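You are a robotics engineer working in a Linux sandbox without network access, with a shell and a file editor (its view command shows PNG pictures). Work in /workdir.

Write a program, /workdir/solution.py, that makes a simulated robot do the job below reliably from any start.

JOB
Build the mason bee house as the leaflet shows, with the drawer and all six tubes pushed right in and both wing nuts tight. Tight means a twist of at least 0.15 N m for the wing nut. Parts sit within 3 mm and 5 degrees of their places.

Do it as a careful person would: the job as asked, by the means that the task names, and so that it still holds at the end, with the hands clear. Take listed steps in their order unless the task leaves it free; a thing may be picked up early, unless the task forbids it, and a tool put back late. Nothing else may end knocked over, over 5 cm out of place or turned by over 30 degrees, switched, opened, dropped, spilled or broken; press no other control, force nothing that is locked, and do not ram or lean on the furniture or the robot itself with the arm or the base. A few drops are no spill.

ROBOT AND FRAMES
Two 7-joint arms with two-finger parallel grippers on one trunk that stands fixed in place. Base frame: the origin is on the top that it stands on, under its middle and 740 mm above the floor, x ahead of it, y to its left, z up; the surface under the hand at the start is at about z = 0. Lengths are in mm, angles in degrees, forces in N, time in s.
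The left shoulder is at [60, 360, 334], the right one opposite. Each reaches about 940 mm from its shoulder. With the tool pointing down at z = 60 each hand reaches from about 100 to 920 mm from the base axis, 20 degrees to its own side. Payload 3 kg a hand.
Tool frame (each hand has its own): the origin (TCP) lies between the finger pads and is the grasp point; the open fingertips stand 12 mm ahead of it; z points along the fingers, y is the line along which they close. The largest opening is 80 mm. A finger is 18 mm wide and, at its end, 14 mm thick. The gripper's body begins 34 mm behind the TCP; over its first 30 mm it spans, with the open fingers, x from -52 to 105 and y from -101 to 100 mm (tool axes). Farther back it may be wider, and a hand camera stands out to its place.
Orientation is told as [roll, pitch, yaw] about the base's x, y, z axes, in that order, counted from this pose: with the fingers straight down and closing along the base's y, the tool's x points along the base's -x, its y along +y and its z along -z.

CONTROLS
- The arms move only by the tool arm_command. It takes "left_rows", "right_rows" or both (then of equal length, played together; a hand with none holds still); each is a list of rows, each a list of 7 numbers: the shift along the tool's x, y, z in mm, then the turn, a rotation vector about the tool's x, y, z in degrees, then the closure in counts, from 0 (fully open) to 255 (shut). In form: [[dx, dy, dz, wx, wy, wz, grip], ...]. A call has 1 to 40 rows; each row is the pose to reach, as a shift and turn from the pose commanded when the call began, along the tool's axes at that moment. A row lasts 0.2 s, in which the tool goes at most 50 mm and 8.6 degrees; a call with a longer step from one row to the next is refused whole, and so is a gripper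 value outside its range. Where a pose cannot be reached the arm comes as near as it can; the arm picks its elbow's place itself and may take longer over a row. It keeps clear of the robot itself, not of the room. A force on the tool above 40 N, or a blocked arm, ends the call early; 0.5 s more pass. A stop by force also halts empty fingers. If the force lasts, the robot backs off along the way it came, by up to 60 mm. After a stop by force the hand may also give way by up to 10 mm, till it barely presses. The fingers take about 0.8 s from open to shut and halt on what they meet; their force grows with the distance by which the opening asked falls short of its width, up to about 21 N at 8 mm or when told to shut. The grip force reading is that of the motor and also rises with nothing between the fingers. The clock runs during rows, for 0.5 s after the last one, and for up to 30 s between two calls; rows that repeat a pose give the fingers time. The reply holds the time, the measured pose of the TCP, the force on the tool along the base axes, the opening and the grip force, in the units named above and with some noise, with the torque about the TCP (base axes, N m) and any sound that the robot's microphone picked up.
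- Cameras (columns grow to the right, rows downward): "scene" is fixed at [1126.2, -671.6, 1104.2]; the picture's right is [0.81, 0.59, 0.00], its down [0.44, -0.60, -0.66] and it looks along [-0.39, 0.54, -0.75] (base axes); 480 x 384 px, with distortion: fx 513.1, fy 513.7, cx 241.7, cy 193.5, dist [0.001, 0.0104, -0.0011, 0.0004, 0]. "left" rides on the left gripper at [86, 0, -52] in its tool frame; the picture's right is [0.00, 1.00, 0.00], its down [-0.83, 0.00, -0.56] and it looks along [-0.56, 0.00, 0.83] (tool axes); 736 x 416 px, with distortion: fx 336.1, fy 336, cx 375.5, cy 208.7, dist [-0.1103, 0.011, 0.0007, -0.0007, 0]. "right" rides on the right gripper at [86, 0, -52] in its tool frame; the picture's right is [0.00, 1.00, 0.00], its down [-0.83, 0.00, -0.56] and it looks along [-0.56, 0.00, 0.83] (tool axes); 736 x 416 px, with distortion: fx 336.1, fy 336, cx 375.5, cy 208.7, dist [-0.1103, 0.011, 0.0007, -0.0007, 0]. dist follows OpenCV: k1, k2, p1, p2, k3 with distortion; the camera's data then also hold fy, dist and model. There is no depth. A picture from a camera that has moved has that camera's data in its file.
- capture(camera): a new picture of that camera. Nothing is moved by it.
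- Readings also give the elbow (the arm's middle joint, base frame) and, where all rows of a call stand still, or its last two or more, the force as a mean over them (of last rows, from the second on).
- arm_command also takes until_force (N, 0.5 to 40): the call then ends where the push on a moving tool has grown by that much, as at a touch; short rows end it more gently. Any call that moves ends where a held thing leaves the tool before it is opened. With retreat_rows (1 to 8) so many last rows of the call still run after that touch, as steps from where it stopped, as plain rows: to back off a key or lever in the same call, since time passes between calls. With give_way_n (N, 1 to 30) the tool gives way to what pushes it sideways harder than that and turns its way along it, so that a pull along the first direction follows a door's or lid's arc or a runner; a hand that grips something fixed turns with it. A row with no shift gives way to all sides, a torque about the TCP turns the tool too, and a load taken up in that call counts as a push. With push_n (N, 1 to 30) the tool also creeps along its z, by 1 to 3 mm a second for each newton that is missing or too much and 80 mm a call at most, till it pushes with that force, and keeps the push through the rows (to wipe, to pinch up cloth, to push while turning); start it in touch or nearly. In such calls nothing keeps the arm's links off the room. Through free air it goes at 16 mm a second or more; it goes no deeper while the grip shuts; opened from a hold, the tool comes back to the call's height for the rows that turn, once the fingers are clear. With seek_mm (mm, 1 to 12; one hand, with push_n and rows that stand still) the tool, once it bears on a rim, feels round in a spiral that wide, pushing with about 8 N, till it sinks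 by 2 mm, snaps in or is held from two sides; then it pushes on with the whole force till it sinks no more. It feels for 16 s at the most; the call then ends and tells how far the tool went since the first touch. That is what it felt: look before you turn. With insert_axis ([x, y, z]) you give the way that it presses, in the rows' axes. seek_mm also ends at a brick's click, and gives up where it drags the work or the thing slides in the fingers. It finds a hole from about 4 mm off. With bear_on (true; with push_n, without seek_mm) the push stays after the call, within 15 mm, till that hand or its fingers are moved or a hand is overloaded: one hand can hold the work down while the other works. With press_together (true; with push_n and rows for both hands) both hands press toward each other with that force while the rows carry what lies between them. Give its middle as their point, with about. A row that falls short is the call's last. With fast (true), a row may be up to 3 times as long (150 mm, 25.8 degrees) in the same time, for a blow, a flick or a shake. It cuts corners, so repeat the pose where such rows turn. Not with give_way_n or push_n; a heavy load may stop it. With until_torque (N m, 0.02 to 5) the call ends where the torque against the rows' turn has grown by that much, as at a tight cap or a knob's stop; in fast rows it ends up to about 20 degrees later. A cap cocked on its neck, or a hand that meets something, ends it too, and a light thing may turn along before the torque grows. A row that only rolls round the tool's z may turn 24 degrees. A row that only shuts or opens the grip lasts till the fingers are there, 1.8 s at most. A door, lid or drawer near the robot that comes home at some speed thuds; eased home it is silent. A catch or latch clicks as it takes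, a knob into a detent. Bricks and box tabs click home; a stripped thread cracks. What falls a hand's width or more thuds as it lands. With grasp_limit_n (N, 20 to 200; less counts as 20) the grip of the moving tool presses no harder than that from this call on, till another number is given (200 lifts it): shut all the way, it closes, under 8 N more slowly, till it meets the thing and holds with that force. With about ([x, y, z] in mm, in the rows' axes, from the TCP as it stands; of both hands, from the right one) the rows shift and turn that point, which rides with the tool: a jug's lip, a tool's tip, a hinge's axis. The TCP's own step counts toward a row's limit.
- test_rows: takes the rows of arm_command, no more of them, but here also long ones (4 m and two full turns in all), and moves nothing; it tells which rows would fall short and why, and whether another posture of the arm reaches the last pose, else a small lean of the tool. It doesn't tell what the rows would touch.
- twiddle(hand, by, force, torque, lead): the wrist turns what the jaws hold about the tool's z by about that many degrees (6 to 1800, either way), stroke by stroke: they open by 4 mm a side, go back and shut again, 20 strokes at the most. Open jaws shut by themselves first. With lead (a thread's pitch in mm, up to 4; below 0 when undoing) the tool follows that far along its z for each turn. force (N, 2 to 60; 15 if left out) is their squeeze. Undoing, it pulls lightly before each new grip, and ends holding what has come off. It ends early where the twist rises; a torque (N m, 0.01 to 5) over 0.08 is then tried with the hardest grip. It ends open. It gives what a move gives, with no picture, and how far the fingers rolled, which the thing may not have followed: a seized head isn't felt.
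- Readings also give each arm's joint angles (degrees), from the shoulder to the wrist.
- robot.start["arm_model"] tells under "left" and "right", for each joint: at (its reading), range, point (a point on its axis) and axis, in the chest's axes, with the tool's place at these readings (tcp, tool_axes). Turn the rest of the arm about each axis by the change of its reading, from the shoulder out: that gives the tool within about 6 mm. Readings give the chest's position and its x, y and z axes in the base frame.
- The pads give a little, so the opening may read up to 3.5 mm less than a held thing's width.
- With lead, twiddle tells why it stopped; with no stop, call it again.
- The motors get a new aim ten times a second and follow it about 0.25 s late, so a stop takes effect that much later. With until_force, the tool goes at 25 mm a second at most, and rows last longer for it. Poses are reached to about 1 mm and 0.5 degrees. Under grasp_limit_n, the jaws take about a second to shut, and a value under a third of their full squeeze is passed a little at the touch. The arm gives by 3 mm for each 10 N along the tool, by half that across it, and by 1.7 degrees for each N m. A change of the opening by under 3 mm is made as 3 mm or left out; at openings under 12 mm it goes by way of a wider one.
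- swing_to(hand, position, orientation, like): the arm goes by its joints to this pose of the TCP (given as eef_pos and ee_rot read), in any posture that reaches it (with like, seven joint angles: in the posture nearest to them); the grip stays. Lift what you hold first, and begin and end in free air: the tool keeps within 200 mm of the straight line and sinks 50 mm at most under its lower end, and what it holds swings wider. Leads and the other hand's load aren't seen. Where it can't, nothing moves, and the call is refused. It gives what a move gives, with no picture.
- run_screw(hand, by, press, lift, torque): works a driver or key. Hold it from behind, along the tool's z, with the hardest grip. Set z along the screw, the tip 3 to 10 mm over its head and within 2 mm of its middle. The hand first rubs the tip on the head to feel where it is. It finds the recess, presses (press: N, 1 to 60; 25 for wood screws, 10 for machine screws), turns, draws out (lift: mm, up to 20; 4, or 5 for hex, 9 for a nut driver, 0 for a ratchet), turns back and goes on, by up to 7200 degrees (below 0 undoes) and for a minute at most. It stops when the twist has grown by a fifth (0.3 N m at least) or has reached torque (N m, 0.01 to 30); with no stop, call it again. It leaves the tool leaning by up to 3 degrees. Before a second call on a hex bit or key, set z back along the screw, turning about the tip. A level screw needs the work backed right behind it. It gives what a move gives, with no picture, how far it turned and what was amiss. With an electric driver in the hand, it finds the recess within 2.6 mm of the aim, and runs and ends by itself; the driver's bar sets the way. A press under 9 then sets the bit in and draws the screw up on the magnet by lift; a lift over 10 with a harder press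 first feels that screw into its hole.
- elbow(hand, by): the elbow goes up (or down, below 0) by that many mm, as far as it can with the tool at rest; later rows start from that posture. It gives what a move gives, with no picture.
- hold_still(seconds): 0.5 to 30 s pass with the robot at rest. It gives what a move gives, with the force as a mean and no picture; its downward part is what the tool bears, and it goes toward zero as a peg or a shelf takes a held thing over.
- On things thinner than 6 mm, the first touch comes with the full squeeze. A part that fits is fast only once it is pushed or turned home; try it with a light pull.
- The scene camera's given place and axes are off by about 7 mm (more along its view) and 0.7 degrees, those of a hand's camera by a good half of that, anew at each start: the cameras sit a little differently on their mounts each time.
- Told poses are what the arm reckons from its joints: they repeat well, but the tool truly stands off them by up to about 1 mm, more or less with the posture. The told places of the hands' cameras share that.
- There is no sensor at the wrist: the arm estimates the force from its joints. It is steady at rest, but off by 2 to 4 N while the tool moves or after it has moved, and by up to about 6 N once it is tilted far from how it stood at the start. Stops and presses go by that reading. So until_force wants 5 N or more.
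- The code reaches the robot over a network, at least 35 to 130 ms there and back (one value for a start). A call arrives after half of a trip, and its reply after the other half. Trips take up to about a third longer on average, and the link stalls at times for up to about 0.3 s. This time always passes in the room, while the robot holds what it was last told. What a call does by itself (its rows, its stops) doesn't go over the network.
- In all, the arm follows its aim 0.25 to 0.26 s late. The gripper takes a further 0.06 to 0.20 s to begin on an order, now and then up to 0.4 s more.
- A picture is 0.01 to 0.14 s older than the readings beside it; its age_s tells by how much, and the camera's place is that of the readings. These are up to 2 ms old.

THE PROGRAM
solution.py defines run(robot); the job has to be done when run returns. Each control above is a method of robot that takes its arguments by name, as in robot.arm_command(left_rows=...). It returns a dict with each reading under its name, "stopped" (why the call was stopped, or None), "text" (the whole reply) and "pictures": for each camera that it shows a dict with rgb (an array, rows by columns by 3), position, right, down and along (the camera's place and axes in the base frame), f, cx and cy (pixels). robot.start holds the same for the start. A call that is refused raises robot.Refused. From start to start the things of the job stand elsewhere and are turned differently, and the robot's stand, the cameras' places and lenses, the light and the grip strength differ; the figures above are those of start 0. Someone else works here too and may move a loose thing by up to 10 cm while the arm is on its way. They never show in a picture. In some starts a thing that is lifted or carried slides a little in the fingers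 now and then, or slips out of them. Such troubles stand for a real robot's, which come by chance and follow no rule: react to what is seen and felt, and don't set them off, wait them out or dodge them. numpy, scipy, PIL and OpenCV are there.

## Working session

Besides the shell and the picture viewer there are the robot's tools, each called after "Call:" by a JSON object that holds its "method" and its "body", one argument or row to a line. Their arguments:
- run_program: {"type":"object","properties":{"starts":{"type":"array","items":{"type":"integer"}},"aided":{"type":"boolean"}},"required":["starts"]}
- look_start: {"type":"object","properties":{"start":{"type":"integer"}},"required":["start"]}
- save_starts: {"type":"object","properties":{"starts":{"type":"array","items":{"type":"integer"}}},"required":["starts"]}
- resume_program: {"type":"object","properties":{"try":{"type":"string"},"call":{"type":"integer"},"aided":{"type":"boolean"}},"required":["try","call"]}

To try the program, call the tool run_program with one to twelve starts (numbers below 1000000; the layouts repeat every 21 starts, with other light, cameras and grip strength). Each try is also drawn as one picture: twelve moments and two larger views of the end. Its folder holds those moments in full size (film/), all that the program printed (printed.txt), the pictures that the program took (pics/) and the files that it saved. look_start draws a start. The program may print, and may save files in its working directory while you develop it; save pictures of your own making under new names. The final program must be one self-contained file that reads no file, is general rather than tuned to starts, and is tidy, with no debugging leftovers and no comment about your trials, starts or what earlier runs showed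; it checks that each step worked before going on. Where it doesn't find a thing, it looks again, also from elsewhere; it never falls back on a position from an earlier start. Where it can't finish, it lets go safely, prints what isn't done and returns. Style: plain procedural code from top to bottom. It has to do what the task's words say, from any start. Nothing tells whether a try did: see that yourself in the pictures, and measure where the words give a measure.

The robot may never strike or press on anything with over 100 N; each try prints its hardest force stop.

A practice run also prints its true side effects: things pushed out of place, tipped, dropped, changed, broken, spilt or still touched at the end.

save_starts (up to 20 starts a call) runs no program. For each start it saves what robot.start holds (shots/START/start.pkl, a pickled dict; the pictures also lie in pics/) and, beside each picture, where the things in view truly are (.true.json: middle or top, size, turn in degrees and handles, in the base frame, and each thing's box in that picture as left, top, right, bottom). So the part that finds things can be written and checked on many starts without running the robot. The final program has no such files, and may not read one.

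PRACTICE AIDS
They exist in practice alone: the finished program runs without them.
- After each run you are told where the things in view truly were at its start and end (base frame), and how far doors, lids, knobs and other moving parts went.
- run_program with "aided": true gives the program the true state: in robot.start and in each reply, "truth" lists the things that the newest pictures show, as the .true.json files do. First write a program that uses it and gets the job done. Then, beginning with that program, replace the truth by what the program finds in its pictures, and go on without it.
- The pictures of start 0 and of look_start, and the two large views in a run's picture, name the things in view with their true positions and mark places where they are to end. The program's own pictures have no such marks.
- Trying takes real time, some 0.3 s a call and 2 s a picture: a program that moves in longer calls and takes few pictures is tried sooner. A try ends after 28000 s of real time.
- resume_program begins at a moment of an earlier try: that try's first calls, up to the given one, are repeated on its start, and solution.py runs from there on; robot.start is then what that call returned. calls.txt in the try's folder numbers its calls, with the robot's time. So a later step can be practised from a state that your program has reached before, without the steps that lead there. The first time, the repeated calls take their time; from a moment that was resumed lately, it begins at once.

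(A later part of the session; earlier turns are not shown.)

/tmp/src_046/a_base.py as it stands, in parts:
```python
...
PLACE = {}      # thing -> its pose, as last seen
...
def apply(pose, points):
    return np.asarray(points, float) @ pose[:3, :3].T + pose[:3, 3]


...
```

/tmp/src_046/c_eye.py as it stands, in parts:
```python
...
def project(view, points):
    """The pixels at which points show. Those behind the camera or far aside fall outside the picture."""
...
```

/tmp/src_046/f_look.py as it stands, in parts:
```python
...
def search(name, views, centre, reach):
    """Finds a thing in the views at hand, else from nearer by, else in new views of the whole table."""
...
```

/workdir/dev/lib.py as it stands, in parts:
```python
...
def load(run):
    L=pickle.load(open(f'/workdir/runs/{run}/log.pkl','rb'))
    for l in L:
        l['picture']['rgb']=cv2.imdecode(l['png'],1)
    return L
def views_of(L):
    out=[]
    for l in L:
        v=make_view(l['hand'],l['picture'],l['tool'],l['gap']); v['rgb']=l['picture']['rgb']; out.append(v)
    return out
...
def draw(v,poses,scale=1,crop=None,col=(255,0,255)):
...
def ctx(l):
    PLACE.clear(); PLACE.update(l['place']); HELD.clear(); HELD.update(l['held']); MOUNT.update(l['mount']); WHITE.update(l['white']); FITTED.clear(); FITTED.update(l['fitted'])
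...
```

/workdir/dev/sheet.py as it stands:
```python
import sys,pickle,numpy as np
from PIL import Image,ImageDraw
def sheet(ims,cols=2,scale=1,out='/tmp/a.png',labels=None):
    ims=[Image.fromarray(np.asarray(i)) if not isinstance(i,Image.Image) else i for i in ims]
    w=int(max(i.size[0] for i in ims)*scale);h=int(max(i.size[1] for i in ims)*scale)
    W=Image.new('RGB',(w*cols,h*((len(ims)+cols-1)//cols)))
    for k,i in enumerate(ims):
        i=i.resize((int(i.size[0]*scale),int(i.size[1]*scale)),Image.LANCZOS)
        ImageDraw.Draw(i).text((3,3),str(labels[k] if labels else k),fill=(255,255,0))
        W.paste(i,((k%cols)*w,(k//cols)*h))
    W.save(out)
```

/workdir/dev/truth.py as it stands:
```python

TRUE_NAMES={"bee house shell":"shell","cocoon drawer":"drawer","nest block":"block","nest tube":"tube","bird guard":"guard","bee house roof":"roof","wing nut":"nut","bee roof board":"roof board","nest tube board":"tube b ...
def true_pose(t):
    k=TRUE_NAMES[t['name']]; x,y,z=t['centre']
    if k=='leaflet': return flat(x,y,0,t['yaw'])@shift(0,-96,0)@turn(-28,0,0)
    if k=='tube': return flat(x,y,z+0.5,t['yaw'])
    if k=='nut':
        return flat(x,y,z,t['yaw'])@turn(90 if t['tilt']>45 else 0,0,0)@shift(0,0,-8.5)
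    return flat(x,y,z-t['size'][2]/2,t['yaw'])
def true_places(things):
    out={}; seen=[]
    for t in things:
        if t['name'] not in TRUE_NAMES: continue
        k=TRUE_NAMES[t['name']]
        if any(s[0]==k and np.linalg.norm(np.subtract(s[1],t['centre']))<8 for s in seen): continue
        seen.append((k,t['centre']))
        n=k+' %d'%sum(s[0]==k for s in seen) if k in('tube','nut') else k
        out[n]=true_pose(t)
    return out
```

```bash
cd /workdir && sed -n '/MARK roof/,$p' runs/046_start176/full.txt | grep "roof\|shell\|MARK" | cut -c1-120; sed -n '/^c665/,/^c743/p' runs/046_start176/moves.txt | cut -c1-210 | sed 's/q\[[^]]*\]//' | awk 'NR<8 || NR>40'
```

```text
MARK roof call=580 t=778.2
  v86 roof (1.1,-0.5,0.2|-0.2 -0.1 -0.4) 0.81
  v87 roof (-0.5,-0.7,0.7|0.2 0.3 0.1) 0.82
  v88 roof (0.1,0.3,0.2|-0.1 -0.1 0.2) 0.89
  v90 roof (-1.6,0.7,0.8|-0.3 -0.2 -0.0) 0.63
  v91 roof (-0.6,0.0,0.4|-0.0 0.0 -0.1) 0.58
  v92 roof (2.1,-1.2,-0.6|0.5 -0.4 0.1) 0.80
  v93 roof (-0.0,0.9,-0.5|0.0 0.5 -0.0) 0.66
  v94 roof (0.7,-4.5,0.2|0.0 0.1 -4.3) 0.77
  v95 roof (0.0,1.1,0.1|-0.2 0.0 -0.1) 0.74
  v96 roof (0.3,-1.1,-0.5|0.3 0.2 0.3) 0.85
MARK nut 1 call=743 t=1035.3
  v102 roof (-0.4,0.5,-0.3|0.2 -0.1 0.0) 0.65
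  v103 roof (0.5,-0.0,0.5|-0.3 -0.1 -0.3) 0.86
  v104 roof (0.1,-0.3,0.1|-0.2 -0.1 0.1) 0.92
  v106 roof (-1.0,0.3,0.5|0.3 -0.2 -0.1) 0.68
  v107 roof (-0.0,0.1,0.2|0.4 -0.1 0.1) 0.61
  v108 roof (0.2,0.4,-0.2|-0.5 0.1 0.3) 0.74
  v109 roof (0.0,-0.0,0.6|0.5 -0.2 0.1) 0.63
  v110 roof (0.0,8.3,-0.4|-0.4 -0.0 -8.3) 0.61
  v111 roof (0.1,1.0,0.1|0.1 -0.2 -0.0) 0.67
  v112 roof (1.1,-0.1,-0.7|0.3 0.8 0.2) 0.81
MARK nut 2 call=946 t=1356.6
c665 arm_c r False [465.2, -102.7, 169.0] [-0.1, 0.3, 119.9]  F[-1.4, 1.0, 0.5] g12.5  ["stopped in row 9 (right hand): the force on the tool changed by as much as was asked; the co
c666 arm_c r True [465.6, -103.0, 169.0] [0.0, -0.3, -60.4]  F[-1.7, 1.0, 5.2] g12.5  []
c667 arm_c r True [465.3, -103.1, 169.1] [0.0, -0.4, -60.5]  F[-0.9, 1.4, 0.8] g41.6  []
c668 arm_c r True [465.5, -103.1, 167.1] [0.1, -0.4, -59.5]  F[-0.5, 1.5, 0.6] g41.6  []
c671 arm_c r True [465.6, -102.7, 167.6] [0.2, 0.4, 120.0]  F[0.1, -0.3, 2.4] g41.6  []
c674 arm_c r True [465.4, -103.0, 167.5] [0.1, 0.5, 113.8]  F[-0.8, 0.5, 0.3] g41.6  []
c675 arm_c r True [465.4, -103.1, 167.9] [0.1, 0.5, 107.6]  F[0.3, 0.1, 1.1] g41.6  []
c709 arm_c r True [465.7, -103.4, 164.2] [0.1, -0.5, -60.5]  F[1.6, -1.6, 0.7] g11.9  []
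c710 arm_c r True [465.3, -102.3, 164.4] [0.1, -0.5, -60.5]  F[0.7, 1.0, 1.3] g41.9  []
c711 arm_c r True [464.7, -102.2, 163.6] [0.1, 0.4, 120.4]  F[-0.7, 0.7, 0.6] g41.9  []
c712 arm_c r True [464.9, -102.6, 163.0] [-0.4, 0.0, 120.0]  F[-1.7, 0.4, 0.8] g41.9  []
c713 arm_c r True [464.8, -102.7, 163.3] [-0.5, -0.1, 120.0]  F[-1.6, 0.8, 0.9] g11.6  []
c714 arm_c r True [464.8, -102.5, 163.5] [0.0, 0.0, 113.7]  F[-0.3, 1.3, 0.9] g11.6  []
c715 arm_c r True [465.8, -103.3, 163.7] [0.3, -0.3, -60.3]  F[3.3, -1.6, 0.4] g11.6  []
c716 arm_c r True [465.6, -103.3, 163.9] [0.3, -0.4, -60.4]  F[0.9, 2.0, 0.3] g41.6  []
c717 arm_c r True [464.8, -102.4, 163.6] [-0.2, 0.1, 120.7]  F[0.0, 0.2, 1.2] g41.6  []
c718 arm_c r True [465.0, -102.5, 162.3] [-0.3, 0.1, 119.7]  F[-0.8, 0.1, 1.3] g41.6  []
c719 arm_c r True [464.9, -102.6, 162.4] [-0.3, 0.1, 119.7]  F[-0.6, -0.1, 0.8] g11.6  []
c720 arm_c r True [464.8, -102.6, 162.7] [-0.3, 0.2, 113.6]  F[0.0, 0.6, 1.2] g11.6  []
c721 arm_c r False [464.3, -101.3, 162.9] [-0.4, 0.0, 78.4]  F[1.1, 3.6, 0.0] g11.6  ['stopped in row 5 (right hand): the torque grew by the amount asked; the commanded pose is now
c722 arm_c r True [464.2, -101.3, 162.6] [-0.4, -0.2, 72.4]  F[-1.5, 2.6, 0.4] g11.6  []
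c723 arm_c r True [464.0, -101.3, 162.7] [-0.6, 0.0, 66.4]  F[-1.3, 3.5, -0.8] g11.6  []
c724 arm_c r True [464.1, -101.3, 162.8] [-0.6, -0.1, 60.3]  F[-2.0, 3.7, -0.6] g11.6  []
c725 arm_c r True [464.2, -101.5, 162.8] [-0.4, -0.3, 54.4]  F[-1.2, 3.5, -0.4] g11.6  []
c726 arm_c r True [464.5, -101.7, 162.6] [-0.4, -0.4, 48.6]  F[-1.6, 3.3, 1.2] g11.6  []
c727 arm_c r False [464.2, -101.2, 162.6] [-0.5, -0.1, 11.5]  F[0.5, 2.1, -0.2] g11.6  ['stopped in row 6 (right hand): the torque grew by the amount asked; the commanded pose is no
c728 arm_c r True [464.0, -101.2, 162.7] [-0.6, -0.1, 6.5]  F[0.2, 0.1, -1.1] g11.9  []
c729 arm_c r True [463.4, -100.4, 162.7] [-0.8, 0.0, 1.0]  F[0.4, 4.0, 1.4] g11.9  []
c730 arm_c r True [463.9, -101.3, 163.0] [-0.6, -0.5, -0.6]  F[0.6, 1.6, 1.7] g41.9  []
c731 arm_c r True [463.6, -101.5, 162.2] [-0.1, -0.5, -60.3]  F[1.6, 1.6, 0.6] g41.9  []
c734 arm_c r True [463.8, -101.3, 162.7] [0.0, 0.5, 120.3]  F[0.7, 0.3, -0.1] g41.9  []
c737 arm_c r True [463.6, -101.6, 202.1] [0.0, 0.5, 119.9]  F[-0.4, 1.0, -0.7] g41.9  []
c738 arm_c l True [623.3, 8.4, 166.0] [-0.2, 67.7, 43.4]  F[-4.0, -1.2, -1.9] g0.0  []
c739 swing l True [399.8, 450.4, 419.9] [0.2, 0.0, 0.0]  F[-0.7, 1.6, 1.4] g0.0 [-16, -38, 1, 141, 0, 77, -15] []
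c740 arm_c r True [608.3, -134.4, 178.4] [22.9, 46.5, 17.1]  F[0.8, 1.7, -0.2] g41.9  []
c741 arm_c r True [654.4, -145.8, 171.6] [-0.1, 58.0, -34.5]  F[1.7, 3.2, -0.8] g41.9  []
c744 arm_c r True [654.2, -145.8, 171.3] [-0.1, 58.0, -34.4]  F[1.2, 3.0, -1.1] g79.9  []
c745 arm_c r True [654.0, -145.8, 179.7] [-0.1, 58.0, -34.4]  F[1.9, 1.5, -1.9] g79.9  []
c746 swing r True [468.6, -197.6, 179.8] [0.1, -0.1, 59.9]  F[0.5, 0.6, 0.8] g79.9 [21, -3, 1, 148, 0, 35, -38] []
c747 arm_c r True [468.9, -198.3, 134.1] [0.0, -0.1, 59.8]  F[1.0, 0.2, 1.2] g79.9  []
c750 swing r True [410.5, -196.2, 159.1] [0.0, -15.1, 0.2]  F[-0.4, 1.5, -0.1] g79.9 [19, -10, 4, 166, -26, 12, 48] []
c753 arm_c r True [410.5, -196.2, 159.0] [0.0, -15.0, 0.2]  F[-0.4, 1.4, -0.2] g29.7  []
c754 arm_c r True [410.4, -196.1, 179.6] [0.0, -15.0, 0.3]  F[-0.3, 0.6, 0.3] g29.7  []
c755 swing r True [476.1, -185.1, 178.9] [0.1, -22.0, 41.2]  F[0.7, 1.6, 1.5] g29.7 [23, -4, 5, 156, 42, 8, -54] []
c756 arm_c r True [477.2, -184.9, 79.0] [-0.3, -22.0, 41.6]  F[-1.3, 1.4, 0.6] g29.7  []
c759 arm_c r True [476.5, -184.7, 51.9] [0.2, -22.0, 42.7]  F[0.6, 0.4, -0.2] g29.7  []
c761 arm_c r True [477.8, -185.4, 52.1] [0.2, -22.0, 42.2]  F[0.2, 1.2, 0.1] g29.7  []
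c763 arm_c r True [476.8, -184.7, 52.1] [-0.2, -21.9, 42.7]  F[-0.7, 0.6, -0.2] g29.7  []
c765 arm_c r True [476.7, -184.3, 23.3] [-0.1, -22.0, 42.7]  F[0.0, 0.8, 0.8] g29.7  []
c766 arm_c r True [476.7, -184.4, 23.4] [-0.1, -22.0, 42.4]  F[0.0, 0.4, 0.8] g12.5  []
c767 arm_c r True [477.2, -184.6, 33.7] [-0.1, -22.0, 42.3]  F[-0.3, 0.6, -0.2] g12.5  []
c768 arm_c r True [474.5, -206.9, 33.5] [-0.1, -22.0, 41.6]  F[-0.3, 2.3, 0.3] g12.5  []
c769 arm_c r True [474.6, -206.8, 23.5] [-0.1, -22.0, 41.6]  F[0.6, 0.8, 0.7] g12.5  []
c770 arm_c r True [474.6, -206.8, 23.4] [-0.1, -22.0, 41.6]  F[0.8, 0.8, 0.6] g30.4  []
c771 arm_c r True [474.7, -207.1, 67.9] [-0.1, -22.0, 41.6]  F[0.8, 1.5, 0.8] g30.4  []
c774 arm_c r True [474.9, -206.8, 67.9] [-0.1, -22.0, 41.6]  F[0.9, 1.5, 0.7] g30.4  []
c775 arm_c r True [475.3, -207.4, 77.9] [0.0, 0.0, 41.7]  F[-0.1, 0.7, 0.0] g30.4  []
c778 arm_c r True [475.5, -207.0, 50.5] [0.0, 0.0, 42.6]  F[1.1, 0.7, 0.4] g30.4  []
c780 arm_c r True [474.5, -207.5, 50.2] [0.0, 0.0, 43.1]  F[0.9, 0.9, 0.0] g30.4  []
c782 arm_c r True [475.0, -205.8, 50.4] [0.0, 0.0, 42.8]  F[0.6, 0.9, 0.2] g30.4  []
c784 arm_c r True [475.1, -207.0, 21.7] [0.0, 0.1, 43.1]  F[-0.4, 0.6, -0.1] g30.4  []
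c785 arm_c r True [475.1, -207.0, 21.8] [0.0, 0.1, 43.1]  F[-0.4, 0.5, 0.0] g12.5  []
c786 arm_c r True [474.3, -206.7, 66.5] [0.0, 0.1, 43.1]  F[0.7, 0.1, -1.0] g12.5  []
c787 arm_c r True [474.5, -207.6, 180.3] [0.0, 0.1, 43.1]  F[0.2, 0.7, 1.4] g12.5  []
c788 swing r True [524.6, -132.8, 190.5] [-0.2, 0.5, 55.9]  F[0.7, 0.3, 0.1] g12.5 [26, 7, 1, 133, 0, 41, -30] []
c791 arm_c r True [523.2, -131.6, 164.5] [0.2, 0.2, 55.9]  F[0.8, 0.9, 0.4] g12.5  []
c793 arm_c r True [524.7, -131.7, 164.6] [0.7, 0.3, 56.2]  F[0.3, 1.2, 0.3] g12.5  []
c795 arm_c r True [524.3, -133.2, 165.0] [0.2, 0.6, 56.2]  F[0.3, 1.5, 0.5] g12.5  []
c797 arm_c r True [524.2, -132.4, 160.6] [0.0, 0.1, 55.7]  F[-0.3, 1.0, 3.9] g12.5  []
c798 arm_c r True [523.6, -132.4, 159.1] [0.0, 0.1, 55.7]  F[-0.2, 1.7, 1.6] g30.4  []
c799 arm_c r True [523.5, -132.5, 204.1] [0.0, 0.1, 55.7]  F[-0.9, 0.5, 1.1] g30.4  []
c800 arm_c r True [523.5, -132.4, 203.9] [0.0, 0.2, 55.7]  F[-0.9, 0.6, 1.2] g79.9  []
c801 arm_c r True [521.9, -132.0, 271.9] [0.4, 0.0, 0.1]  F[0.0, 1.4, -0.4] g79.9  []
c804 arm_c r True [524.9, -133.9, 272.1] [0.4, 0.3, 119.7]  F[-0.4, 1.1, 0.4] g79.9  []
c807 arm_c l True [400.0, 450.1, 420.1] [0.2, 0.0, 0.1]  F[-1.2, 1.9, 0.3] g30.0  []
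c808 arm_c r True [401.1, -452.0, 418.8] [0.5, -0.2, 0.6]  F[0.1, 0.8, -0.2] g79.9  []
c809 swing l True [523.5, -132.7, 215.5] [-0.2, 0.1, -126.1]  F[-1.7, 1.4, -0.7] g30.0 [46, 29, 0, 96, 0, 56, -79] []
c812 arm_c l True [523.1, -133.1, 188.7] [-0.2, 0.0, -126.0]  F[-1.7, 1.3, -1.1] g30.0  []
c814 arm_c l True [523.0, -133.2, 188.4] [0.3, -0.2, -125.5]  F[-2.1, 1.3, -1.2] g30.0  []
c816 arm_c l True [522.3, -133.7, 188.2] [0.1, 0.3, -125.9]  F[-1.7, 1.7, -0.7] g30.0  []
c818 arm_c l True [523.4, -133.3, 160.3] [-0.1, -0.2, -125.8]  F[0.0, 0.7, 0.0] g30.0  []
c819 arm_c l True [523.5, -133.4, 160.4] [-0.1, -0.2, -125.8]  F[0.1, 0.5, 0.1] g12.5  []
c820 arm_c l True [522.7, -133.6, 205.3] [-0.1, -0.2, -125.8]  F[-2.0, 1.0, 0.1] g12.5  []
c821 arm_c l True [523.1, -133.1, 230.5] [-0.1, -0.2, -125.9]  F[-2.1, 1.5, -0.9] g12.5  []
c822 swing l True [542.0, 13.6, 230.4] [0.1, 0.1, -44.7]  F[-1.7, 0.8, -0.2] g12.5 [35, 14, 0, 116, 0, 50, -9] []
c823 arm_c l True [542.3, 14.2, 195.4] [-0.1, -0.4, -44.1]  F[-1.6, 1.6, -0.9] g12.5  []
c826 arm_c r True [401.7, -451.6, 418.7] [0.5, -0.2, 0.1]  F[-0.8, -0.3, 0.3] g0.0  []
c827 arm_c r True [522.9, -145.4, 184.2] [-0.6, 55.0, -78.3]  F[1.6, 2.6, 0.1] g0.0  []
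c828 arm_c r True [523.9, -145.1, 165.8] [0.4, 55.0, -77.5]  F[1.6, 1.8, 0.9] g0.0  []
c829 arm_c r False [524.9, -144.4, 161.2] [0.4, 55.4, -77.4]  F[1.5, 2.6, 2.0] g0.0  ["stopped in row 7 (right hand): the force on the tool changed by as much as was asked; the comma
c830 arm_c r True [525.9, -144.8, 160.8] [0.7, 55.6, -77.2]  F[1.1, 2.7, 14.4] g0.0  []
c831 arm_c l True [540.8, 12.4, 180.1] [-0.1, -0.3, -44.6]  F[-3.2, 0.6, 0.3] g12.5  []
c833 arm_c l True [541.6, 12.5, 179.4] [-0.1, -0.3, -44.6]  F[-3.0, 0.0, 0.7] g12.5  []
c835 arm_c l True [540.7, 12.4, 179.5] [0.1, 0.2, -44.1]  F[-3.2, -0.6, 0.9] g12.5  []
c839 arm_c l True [538.3, 13.8, 174.8] [0.4, -0.5, -44.6]  F[-2.7, 0.3, 1.4] g12.5  []
c841 arm_c l True [539.7, 13.3, 174.2] [-0.1, -0.3, -44.6]  F[-2.1, 0.7, 0.1] g12.5  []
c843 arm_c l True [539.3, 13.0, 174.2] [-0.1, -0.3, -44.1]  F[-1.4, 0.9, 0.3] g12.5  []
c845 arm_c l True [539.5, 12.9, 168.5] [0.0, -0.3, -44.4]  F[-0.3, -0.3, 3.1] g12.5  []
c846 arm_c l True [538.5, 13.5, 165.7] [0.0, -0.1, 135.4]  F[-3.7, 3.6, 3.7] g12.5  []
c847 arm_c l True [538.5, 13.4, 165.8] [0.0, -0.1, 135.4]  F[-2.4, 2.2, -0.5] g41.6  []
c848 arm_c l True [538.8, 13.3, 163.8] [0.0, -0.1, 135.4]  F[-2.1, 2.0, -1.0] g41.6  []
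c851 arm_c l True [539.4, 13.8, 163.9] [-0.2, 0.3, -44.1]  F[-2.2, 0.8, -0.6] g41.6  []
c854 arm_c l True [539.0, 13.4, 164.2] [-0.2, 0.3, -50.1]  F[-1.3, 0.2, -1.1] g41.6  []
c855 arm_c l True [539.3, 13.9, 164.4] [-0.1, 0.3, -56.0]  F[-2.1, 1.5, 0.7] g41.6  []
c856 arm_c l True [538.6, 13.5, 163.9] [-0.1, 0.0, -62.4]  F[-1.4, 1.3, 0.6] g41.6  []
c857 arm_c l True [539.6, 13.7, 164.3] [-0.1, 0.0, -68.2]  F[-3.0, 0.3, -0.3] g41.6  []
c858 arm_c l True [539.0, 13.1, 163.5] [-0.1, -0.1, -74.2]  F[-2.3, 0.2, 0.0] g41.6  []
c859 arm_c l True [539.1, 13.4, 163.8] [0.0, 0.0, -80.2]  F[-1.1, -0.2, 0.5] g41.6  []
c860 arm_c l True [538.8, 13.1, 164.0] [0.0, -0.1, -86.3]  F[-1.6, 1.7, 0.5] g41.6  []
c861 arm_c l True [539.2, 13.6, 163.9] [-0.1, -0.2, -44.4]  F[-2.7, 1.2, 0.1] g41.6  []
c862 arm_c l True [539.1, 13.6, 167.4] [-0.1, -0.2, -44.5]  F[-2.2, 1.9, -0.4] g41.6  []
c863 arm_c l True [538.4, 13.7, 167.2] [0.0, 0.2, -44.5]  F[-2.3, 4.3, -0.2] g12.5  []
c864 arm_c l True [538.6, 13.7, 167.2] [0.0, 0.2, -50.4]  F[-1.4, 2.4, -0.7] g12.5  []
c865 arm_c l True [539.2, 12.9, 166.7] [0.0, 0.1, 135.5]  F[-1.3, 1.1, -0.4] g12.5  []
c866 arm_c l True [538.9, 13.6, 167.1] [0.0, 0.1, 135.5]  F[-1.8, 0.3, 0.1] g41.6  []
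c867 arm_c l True [538.8, 13.6, 167.0] [0.0, 0.0, -44.0]  F[-1.5, 1.4, 0.0] g41.6  []
c868 arm_c l True [539.2, 12.9, 166.7] [0.0, -0.1, -44.7]  F[-0.3, 2.1, 1.0] g41.6  []
c869 arm_c l True [539.3, 12.9, 166.5] [0.0, 0.0, -44.7]  F[-0.5, 1.5, -0.1] g12.5  []
c870 arm_c l True [539.3, 12.8, 166.5] [0.0, 0.0, -50.8]  F[-1.2, 0.2, -0.9] g12.5  []
c871 arm_c l True [539.5, 13.6, 166.1] [0.0, 0.0, 135.2]  F[-4.0, 2.9, 0.4] g12.5  []
c872 arm_c l True [539.3, 12.4, 166.9] [0.0, 0.0, 135.2]  F[-1.9, 0.0, 0.0] g41.6  []
c873 arm_c l True [539.3, 12.5, 166.9] [0.1, -0.3, -43.9]  F[-3.6, 1.5, -0.9] g41.6  []
c874 arm_c l True [538.5, 13.4, 166.0] [0.1, -0.3, -44.8]  F[-2.6, 0.8, -0.5] g41.6  []
c875 arm_c l True [538.7, 13.9, 166.1] [0.1, -0.3, -44.8]  F[-2.0, 2.2, -0.5] g12.5  []
c876 arm_c l True [539.1, 14.0, 166.1] [0.1, -0.3, -50.6]  F[-2.4, -0.1, 1.1] g12.5  []
c877 arm_c l True [539.2, 12.5, 165.4] [0.2, 0.3, 135.1]  F[-1.9, -1.2, -0.9] g12.5  []
c878 arm_c l True [539.4, 13.6, 165.6] [0.2, 0.3, 135.6]  F[-1.3, 1.7, -1.0] g41.6  []
c879 arm_c l True [539.0, 13.5, 166.1] [0.2, -0.5, -44.5]  F[-2.0, 0.4, 0.9] g41.6  []
c880 arm_c l True [539.1, 13.4, 165.1] [-0.1, 0.2, -44.7]  F[-1.8, 0.8, 0.9] g41.6  []
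c881 arm_c l True [539.0, 13.2, 165.2] [-0.1, 0.1, -44.8]  F[-2.9, -0.4, 1.5] g12.5  []
c882 arm_c l True [538.9, 13.2, 165.2] [-0.1, 0.1, -50.4]  F[-1.8, 0.3, 1.0] g12.5  []
c883 arm_c l True [539.4, 13.6, 164.7] [0.0, -0.2, 135.1]  F[-0.2, -0.9, -2.0] g12.5  []
c884 arm_c l True [539.3, 13.7, 165.4] [0.0, -0.2, 135.2]  F[-2.0, 1.0, 0.4] g41.6  []
c885 arm_c l True [538.9, 13.5, 165.6] [-0.3, 0.0, -44.2]  F[-1.6, 0.0, 0.1] g41.6  []
c886 arm_c l True [538.9, 13.2, 164.7] [0.1, -0.2, -44.4]  F[-2.4, 0.1, 1.5] g41.6  []
c887 arm_c l True [539.1, 13.6, 164.8] [0.2, -0.2, -44.4]  F[-2.0, 2.1, 1.6] g12.5  []
c888 arm_c l True [539.2, 13.7, 164.8] [0.2, -0.1, -50.6]  F[-2.8, 5.0, 2.1] g12.5  []
c889 arm_c l True [539.2, 12.7, 164.3] [0.1, 0.1, 135.5]  F[-0.9, 0.9, -3.2] g12.5  []
c890 arm_c l True [539.1, 12.8, 165.3] [0.1, 0.1, 135.5]  F[-2.1, 0.0, 0.0] g41.6  []
c891 arm_c l True [539.2, 13.0, 165.5] [0.2, -0.1, -44.2]  F[-0.9, 0.7, -0.4] g41.6  []
c892 arm_c l True [539.1, 13.2, 164.5] [0.2, -0.1, -44.5]  F[0.1, 0.3, 0.1] g41.6  []
c893 arm_c l True [539.0, 13.1, 164.5] [0.2, -0.1, -44.5]  F[-0.2, -0.3, 0.2] g12.5  []
c894 arm_c l True [539.0, 13.1, 164.5] [0.2, -0.1, -50.5]  F[-1.8, 1.0, -0.1] g12.5  []
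c895 arm_c l True [539.3, 13.5, 164.0] [0.2, 0.2, 135.4]  F[-2.5, 1.8, 0.2] g12.5  []
c896 arm_c l True [539.3, 13.5, 164.2] [0.1, 0.2, 135.4]  F[-2.0, 2.0, 0.1] g41.6  []
c897 arm_c l True [539.1, 13.4, 164.4] [0.0, -0.3, -44.0]  F[-2.1, 0.3, 0.9] g41.6  []
c898 arm_c l True [539.1, 13.5, 164.5] [0.0, -0.3, -44.8]  F[-2.0, 0.2, 0.6] g41.6  []
c899 arm_c l True [539.1, 13.8, 164.9] [0.0, -0.4, -44.8]  F[-1.4, 0.3, 0.7] g12.2  []
c900 arm_c l True [539.1, 13.9, 164.9] [0.0, -0.4, -50.8]  F[-2.4, 0.4, 2.3] g12.2  []
c901 arm_c l True [539.1, 12.8, 164.3] [0.2, 0.1, 135.4]  F[-1.3, 1.4, -0.5] g12.2  []
c902 arm_c l True [539.1, 12.8, 164.4] [0.2, 0.1, 135.5]  F[-2.5, 1.8, -0.5] g42.2  []
c903 arm_c l True [539.3, 13.2, 164.7] [-0.2, 0.0, -44.1]  F[-1.5, 0.8, -0.1] g42.2  []
c904 arm_c l True [539.2, 13.1, 163.2] [0.3, -0.2, -44.8]  F[-1.1, 2.4, 0.0] g42.2  []
c905 arm_c l True [539.1, 13.1, 163.3] [0.3, -0.2, -44.8]  F[-1.0, 2.0, -0.2] g12.5  []
c906 arm_c l True [539.1, 13.1, 163.3] [0.3, -0.2, -50.8]  F[-1.3, 1.4, -0.8] g12.5  []
c907 arm_c l True [538.8, 13.4, 162.7] [-0.1, 0.4, 135.3]  F[-1.4, 2.3, 1.2] g12.5  []
c908 arm_c l True [538.7, 13.3, 162.9] [-0.1, 0.4, 135.4]  F[-2.0, 1.7, 1.4] g41.6  []
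c909 arm_c l True [539.1, 12.9, 163.3] [-0.1, -0.4, -44.2]  F[-1.2, 1.5, -0.2] g41.6  []
c910 arm_c l True [538.7, 13.6, 163.6] [0.1, -0.1, -44.7]  F[-1.3, 1.3, 0.1] g41.6  []
c911 arm_c l True [538.7, 13.4, 162.8] [0.1, -0.2, -44.6]  F[-1.7, 2.4, -0.2] g12.5  []
c912 arm_c l True [538.8, 13.5, 162.8] [0.1, -0.2, -50.5]  F[-0.8, 0.9, -1.4] g12.5  []
c913 arm_c l True [538.2, 13.5, 162.1] [-0.2, 0.3, 135.6]  F[0.4, -1.3, -2.7] g12.5  []
c914 arm_c l True [538.4, 13.7, 163.3] [-0.2, 0.3, 135.6]  F[-1.5, 2.3, -0.8] g41.6  []
c915 arm_c l True [538.4, 13.6, 163.3] [0.0, -0.3, -44.2]  F[-2.2, -0.2, 1.2] g41.6  []
c916 arm_c l True [539.9, 13.4, 163.4] [0.1, -0.3, -44.5]  F[-3.1, 0.3, 1.2] g41.6  []
c917 arm_c l True [539.6, 13.2, 163.4] [0.1, -0.3, -45.0]  F[-2.9, -2.1, 0.2] g12.2  []
c918 arm_c l True [539.5, 13.0, 163.4] [0.1, 0.0, -51.0]  F[-1.9, 1.3, 1.3] g12.2  []
c919 arm_c l True [539.5, 14.5, 162.9] [-0.1, 0.2, 135.3]  F[-1.0, 4.1, 0.5] g12.2  []
c920 arm_c l True [539.0, 13.3, 162.9] [-0.1, 0.2, 135.8]  F[-1.8, 0.7, 0.2] g42.2  []
c921 arm_c l True [539.9, 13.6, 163.1] [0.1, -0.1, -44.2]  F[-1.7, 1.2, -0.2] g42.2  []
c922 arm_c l True [538.7, 13.1, 163.4] [0.1, -0.2, -44.9]  F[-2.4, 1.8, -0.3] g42.2  []
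c923 arm_c l True [539.3, 13.9, 163.4] [0.1, -0.2, -44.8]  F[-0.5, 3.7, -0.5] g12.2  []
c924 arm_c l True [539.4, 13.9, 163.3] [0.1, -0.2, -50.4]  F[0.7, 5.9, -0.5] g12.2  []
c925 arm_c l True [538.6, 12.9, 163.0] [0.0, 0.0, 135.3]  F[-0.9, 0.7, -0.1] g12.2  []
c926 arm_c l True [538.6, 12.9, 163.1] [-0.1, 0.1, 135.3]  F[-0.9, 0.5, -0.1] g42.2  []
c927 arm_c l True [538.5, 12.7, 163.5] [0.2, -0.3, -44.5]  F[-1.1, 1.9, -0.6] g42.2  []
c928 arm_c l True [539.6, 13.2, 162.5] [0.2, -0.3, -44.6]  F[-1.7, 2.9, -0.2] g42.2  []
c929 arm_c l True [539.2, 13.0, 162.6] [-0.2, -0.2, -44.6]  F[-2.2, -0.9, -0.1] g12.2  []
c930 arm_c l True [539.1, 12.9, 162.6] [-0.2, -0.3, -50.6]  F[-1.7, -2.8, 0.0] g12.2  []
c931 arm_c l False [540.0, 13.9, 162.6] [0.0, -0.1, -109.5]  F[0.6, 2.2, 0.4] g11.6  ['stopped in row 7 (left hand): the torque grew by the amount asked; the commanded pose is now
c932 arm_c l True [540.5, 13.9, 162.8] [-0.1, -0.1, -114.2]  F[1.8, 3.1, 0.4] g11.9  []
c933 arm_c l True [539.4, 12.7, 162.5] [-0.2, -0.1, -120.6]  F[0.6, -0.8, 1.3] g11.9  []
c934 arm_c l True [539.4, 12.8, 162.7] [-0.1, -0.1, -121.7]  F[-2.1, 1.2, 1.0] g41.9  []
c935 arm_c l True [538.8, 13.0, 162.7] [0.1, 0.1, 135.7]  F[-1.2, 0.9, -1.5] g41.9  []
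c938 arm_c l True [539.3, 12.7, 162.2] [-0.3, 0.1, -44.1]  F[-1.6, 1.7, -1.1] g41.9  []
c941 arm_c l True [539.3, 13.2, 202.8] [-0.2, 0.0, -44.4]  F[-0.4, 0.2, 0.5] g41.9  []
c942 arm_c r True [530.5, -173.1, 175.7] [0.4, 55.4, -77.4]  F[0.5, 2.1, -1.8] g0.0  []
c943 swing l True [400.0, 450.2, 420.0] [-0.2, -0.1, -0.1]  F[-1.0, 0.1, 0.2] g41.9 [-16, -38, 1, 141, 0, 77, -15] []
c944 arm_c r True [630.8, -162.2, 169.9] [0.9, 58.2, -41.7]  F[2.8, 2.3, 0.9] g0.0  []
c947 arm_c r True [399.0, -450.1, 420.3] [-0.2, 0.0, -0.1]  F[-0.1, -0.1, 1.3] g0.0  []
```

```bash
cd /workdir && cat > /tmp/v.py <<'E'
exec(open('/workdir/dev/lib.py').read())
L=load('046_start176'); ims=[]
for i in (91,92,93,94,95,110,111):
    ctx(L[i]); v=views_of([L[i]])[0]
    p=project(v,apply(PLACE['roof'],(-68 if i<100 else 68,0,18)))
    ims.append(draw(v,{},scale=3,crop=(p[0]-70,p[1]-55,140,110)))
ims.append(np.zeros_like(ims[0]))
im=np.vstack([np.hstack(ims[:4]),np.hstack(ims[4:])]); cv2.imwrite('/tmp/a.png',im[...,::-1])
E
python /tmp/v.py
```

```text
(no output)
```

View /tmp/a.png

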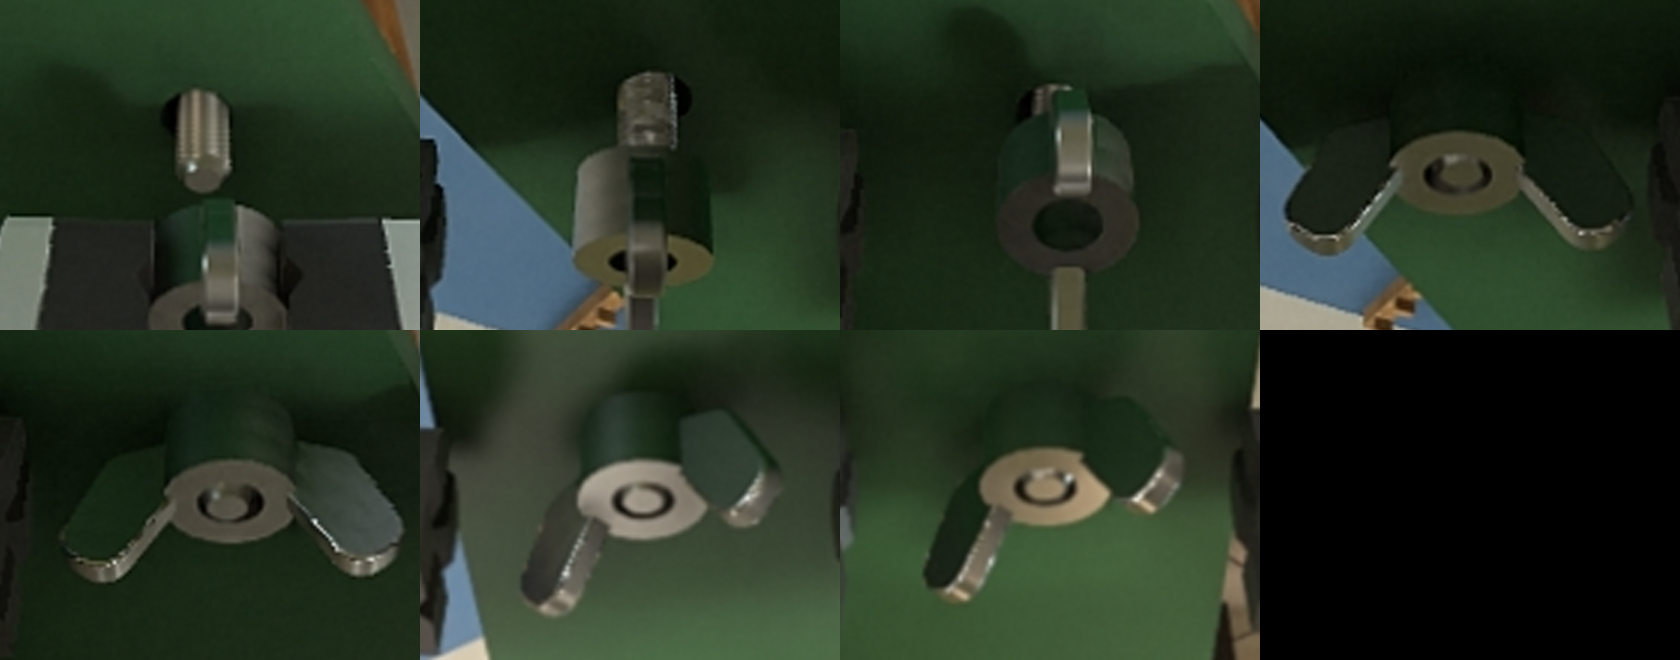

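```bash
cd /workdir && ls runs/046_start176 runs/046_start176/film; cat runs/046_start176/printed.txt; cat > /tmp/v.py <<'E'
exec(open('/workdir/dev/lib.py').read())
L=load('046_start176'); ims=[]
for i in (96,103,104,105,106,108,109,112):
    ctx(L[i]); v=views_of([L[i]])[0]
    p=project(v,apply(PLACE['roof'],(-68,0,18))); print(i,p,L[i]['t'])
    ims.append(draw(v,{},scale=4,crop=(p[0]-52,p[1]-41,104,82)))
im=np.vstack([np.hstack(ims[:4]),np.hstack(ims[4:])]); cv2.imwrite('/tmp/a.png',im[...,::-1])
E
python /tmp/v.py
```

```text
runs/046_start176:
calls.txt
film
film.png
full.txt
log.pkl
moves.txt
pics
printed.txt
solution.py
states.pkl

runs/046_start176/film:
00_0s.png
01_41s.png
02_103s.png
03_156s.png
04_223s.png
05_347s.png
06_474s.png
07_727s.png
08_849s.png
09_991s.png
10_1227s.png
11_1361s.png
built. cpu 104
96 [260.88471574  -6.3037926 ] 1035.3
103 [447.35190622  55.43492357] 1114.2
104 [429.12210274 242.9202388 ] 1119.7
105 [231.73892873 241.39649364] 1139.4
106 [ 90.59739715 292.29443865] 1157.5
108 [771.19708411 258.38444332] 1190.8
109 [ 52.53519207 352.863713  ] 1194.7
112 [259.57585568  -7.91546648] 1356.6
```

View /tmp/a.png

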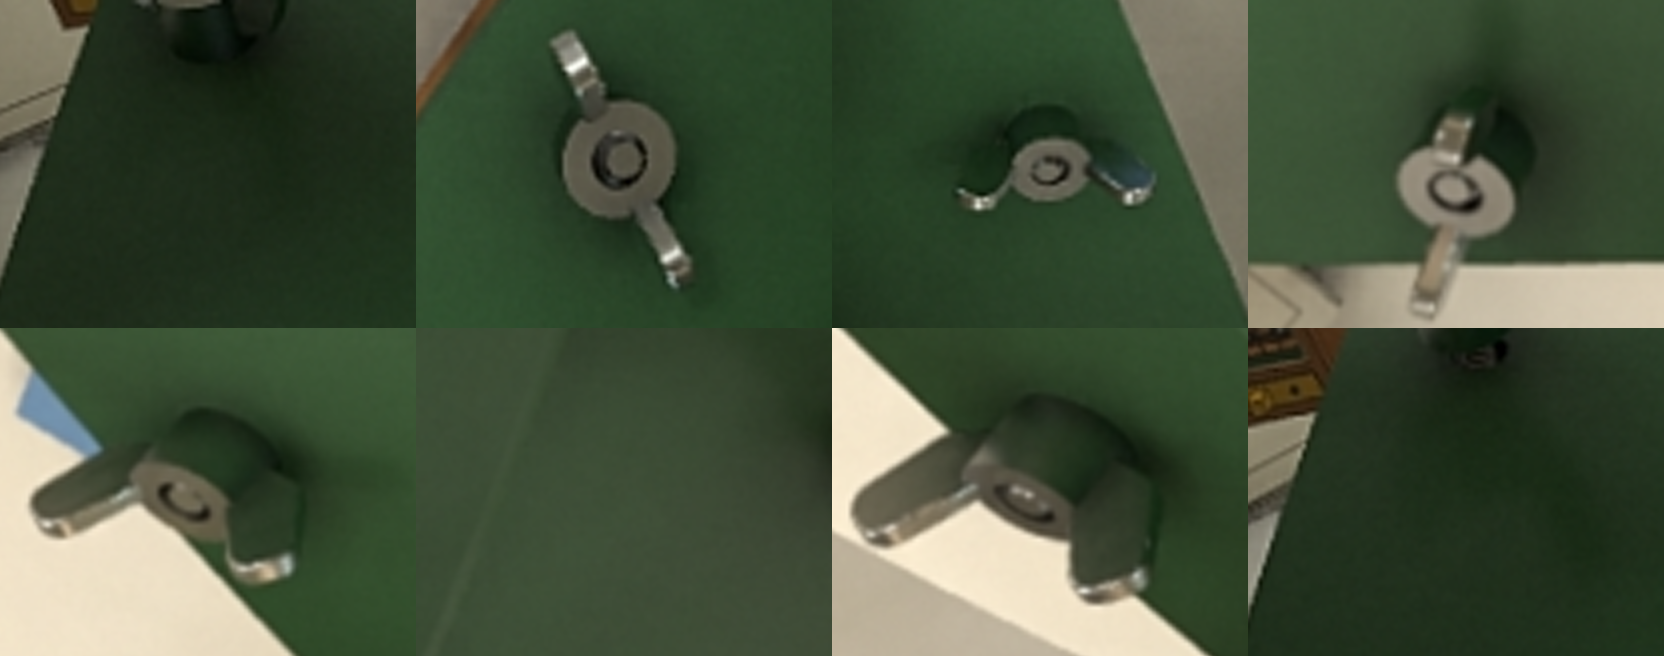

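```bash
cd /workdir && cat > dev/o_strokes.py <<'E'
import glob,re
rows=[]
for f in sorted(glob.glob('/workdir/runs/04[0-9]_*/full.txt')+glob.glob('/workdir/runs/05[0-9]_*/full.txt')):
    t=open(f).read().split('\n'); i=0
    for i,l in enumerate(t):
        if l.startswith('seen_on') and 'True' in l and i+1<len(t) and 'roll' in t[i+1]:
            z0=float(re.search(r'\(([-\d.]+),([-\d.]+),([-\d.]+)\|',t[i-1]).group(3)); j=i+1; gaps=[]; last=None
            while j<len(t) and not t[j].startswith('seen_on') and not t[j].startswith('turn_down'):
                m=re.match(r'\s+roll (\d+) (STOP)? *z([\d.]+) T([-\d.]+) gap ([\d.]+)',t[j])
                if m:
                    if int(m.group(1))>150 and (last is None or last[0]==6 and last[2]): gaps.append(float(m.group(5)))
                    last=(int(m.group(1)),float(m.group(4)),(last is None or last[0]>6 and not last[3]),bool(m.group(2)))
                j+=1
            rows.append((f.split('/')[3],z0,len(gaps),max(gaps or [0]),last[1],gaps))
for r in rows:
    if r[2]<11 or r[2]>15 or r[3]>12.9: print(r)
import collections; print(len(rows),sorted(collections.Counter(r[2] for r in rows).items()))
E
python dev/o_strokes.py; sed -n '/^c676/,/^c708/p' runs/046_start176/moves.txt | sed 's/q\[[^]]*\]//' | cut -c1-110 | sed -n 5,24p
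```

```text
('040_start109', 152.2, 3, 12.7, 0.83, [12.7, 12.2, 12.2])
('040_start109', 152.4, 2, 12.7, 0.49, [12.7, 12.0])
('040_start110', 152.5, 1, 13.0, 0.43, [13.0])
('040_start110', 152.3, 1, 13.0, 0.53, [13.0])
('040_start112', 152.7, 1, 12.7, 0.34, [12.7])
('040_start113', 152.6, 2, 12.1, 0.62, [12.1, 12.1])
('040_start121', 152.1, 1, 12.8, 0.65, [12.8])
('043_start138', 152.5, 10, 12.3, 0.6, [12.0, 12.0, 12.0, 12.0, 12.0, 12.0, 12.0, 12.0, 12.0, 12.3])
('045_start166', 152.9, 9, 12.5, 0.51, [12.5, 12.5, 12.5, 12.5, 12.5, 12.5, 12.5, 12.5, 12.5])
('046_start176', 153.6, 7, 14.2, 0.82, [12.5, 14.2, 12.2, 11.9, 11.9, 11.6, 11.6])
64 [(1, 4), (2, 2), (3, 1), (7, 1), (9, 1), (10, 1), (11, 5), (12, 46), (13, 3)]
c680 arm_c r True [465.8, -102.9, 167.7] [-0.2, 0.5, 77.9]  F[-0.1, 0.3, 1.5] g41.6  []
c681 arm_c r True [465.9, -103.1, 167.9] [0.1, 0.3, 120.2]  F[0.7, 0.3, 1.2] g41.6  []
c682 arm_c r True [464.9, -101.7, 165.5] [0.1, 0.3, 119.9]  F[-0.2, 0.0, 0.8] g41.6  []
c683 arm_c r True [464.8, -101.7, 165.7] [0.1, 0.3, 119.4]  F[-0.5, 0.4, 0.9] g12.5  []
c684 arm_c r True [463.9, -102.3, 165.7] [0.0, 0.4, 113.8]  F[0.7, -0.5, 1.3] g12.5  []
c685 arm_c r True [464.4, -102.1, 165.7] [0.0, -0.1, -60.2]  F[1.2, 0.9, 3.1] g12.5  []
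c686 arm_c r True [464.3, -102.2, 165.3] [0.1, -0.1, -60.2]  F[0.9, 0.4, 0.7] g41.6  []
c687 arm_c r True [465.1, -102.2, 164.6] [0.1, 0.2, 120.2]  F[-1.6, 0.5, 0.9] g41.6  []
c688 arm_c r True [464.5, -101.9, 165.6] [0.0, 0.2, 119.9]  F[-1.6, 0.7, 1.4] g41.6  []
c689 arm_c r True [464.4, -102.0, 165.8] [0.0, 0.3, 119.9]  F[-0.9, 1.2, 2.1] g14.2  []
c690 arm_c r True [464.4, -102.2, 166.1] [-0.1, 0.3, 113.6]  F[0.3, -0.7, 1.3] g14.2  []
c691 arm_c r True [463.8, -102.3, 165.9] [0.4, -0.1, -60.1]  F[-0.1, 0.6, 1.4] g14.2  []
c692 arm_c r True [463.8, -102.3, 166.1] [0.5, -0.1, -60.0]  F[-0.1, 0.6, 1.2] g42.2  []
c693 arm_c r True [464.0, -102.0, 165.6] [-0.3, 0.2, 120.6]  F[-0.4, 1.7, 1.5] g42.2  []
c694 arm_c r True [465.3, -102.5, 164.8] [0.2, 0.2, 119.5]  F[-0.2, 1.2, 2.2] g42.2  []
c695 arm_c r True [465.2, -102.5, 165.0] [0.2, 0.2, 119.5]  F[-0.3, 0.6, 1.7] g12.2  []
c696 arm_c r True [465.0, -102.5, 165.2] [0.1, 0.2, 113.7]  F[-0.9, 0.4, 1.6] g12.2  []
c697 arm_c r True [464.8, -102.1, 164.8] [0.3, -0.1, -60.5]  F[0.3, 0.7, 1.0] g12.2  []
c698 arm_c r True [464.9, -102.0, 164.9] [-0.2, -0.1, -60.4]  F[0.5, 0.6, 1.0] g42.2  []
c699 arm_c r True [464.5, -102.1, 165.3] [0.0, 0.0, 120.3]  F[0.6, 0.6, -0.1] g42.2  []
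```

```bash
cd /workdir && cat > /tmp/v.py <<'E'
exec(open('/workdir/dev/lib.py').read())
L=load('046_start168'); ims=[]
print(len(L))
for i in (35,36,37,38):
    ctx(L[i]); v=views_of([L[i]])[0]
    p=project(v,np.array([690,-290,18.])); print(i,p,L[i]['t'])
    ims.append(draw(v,{},scale=3,crop=(p[0]-120,p[1]-80,240,160)))
im=np.vstack([np.hstack(ims[:2]),np.hstack(ims[2:])]); cv2.imwrite('/tmp/a.png',im[...,::-1])
E
python /tmp/v.py; sed -n '/^c248/,/^c254/p' runs/046_start168/moves.txt | cut -c1-250
```

```text
50
35 [387.56822927 205.12113726] 373.2
36 [422.88862827 176.38650614] 376.9
37 [360.59311761 115.63549334] 384.9
38 [ 39.76688768 296.55742075] 396.7
c248 arm_c r True [693.7, -305.3, 25.4] [0.0, 33.2, 0.0] q[7, 62, -5, 64, 6, 87, 1] F[0.9, -1.6, 4.1] g11.5  []
c249 arm_c r True [693.6, -305.2, 55.2] [0.0, 33.2, 0.0] q[8, 59, -5, 66, 6, 89, 2] F[0.4, 0.2, 2.6] g11.5  []
c252 arm_c r False [693.8, -305.5, 231.0] [0.0, 33.0, 0.0] q[7, 46, -5, 63, 5, 105, 2] F[-1.4, 0.9, 1.7] g0.0  ['stopped in row 8 (right hand): the held thing left the tool; the commanded pose is now the measured one']
c253 arm_c r True [693.8, -305.6, 310.5] [0.0, 33.0, 0.0] q[7, 46, -5, 51, 5, 116, 3] F[0.0, 1.6, 0.6] g0.0  []
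c254 arm_c r True [694.1, -305.7, 311.4] [0.0, 33.0, 0.0] q[7, 46, -5, 51, 5, 116, 3] F[-1.4, 1.8, 0.6] g79.5  []
```

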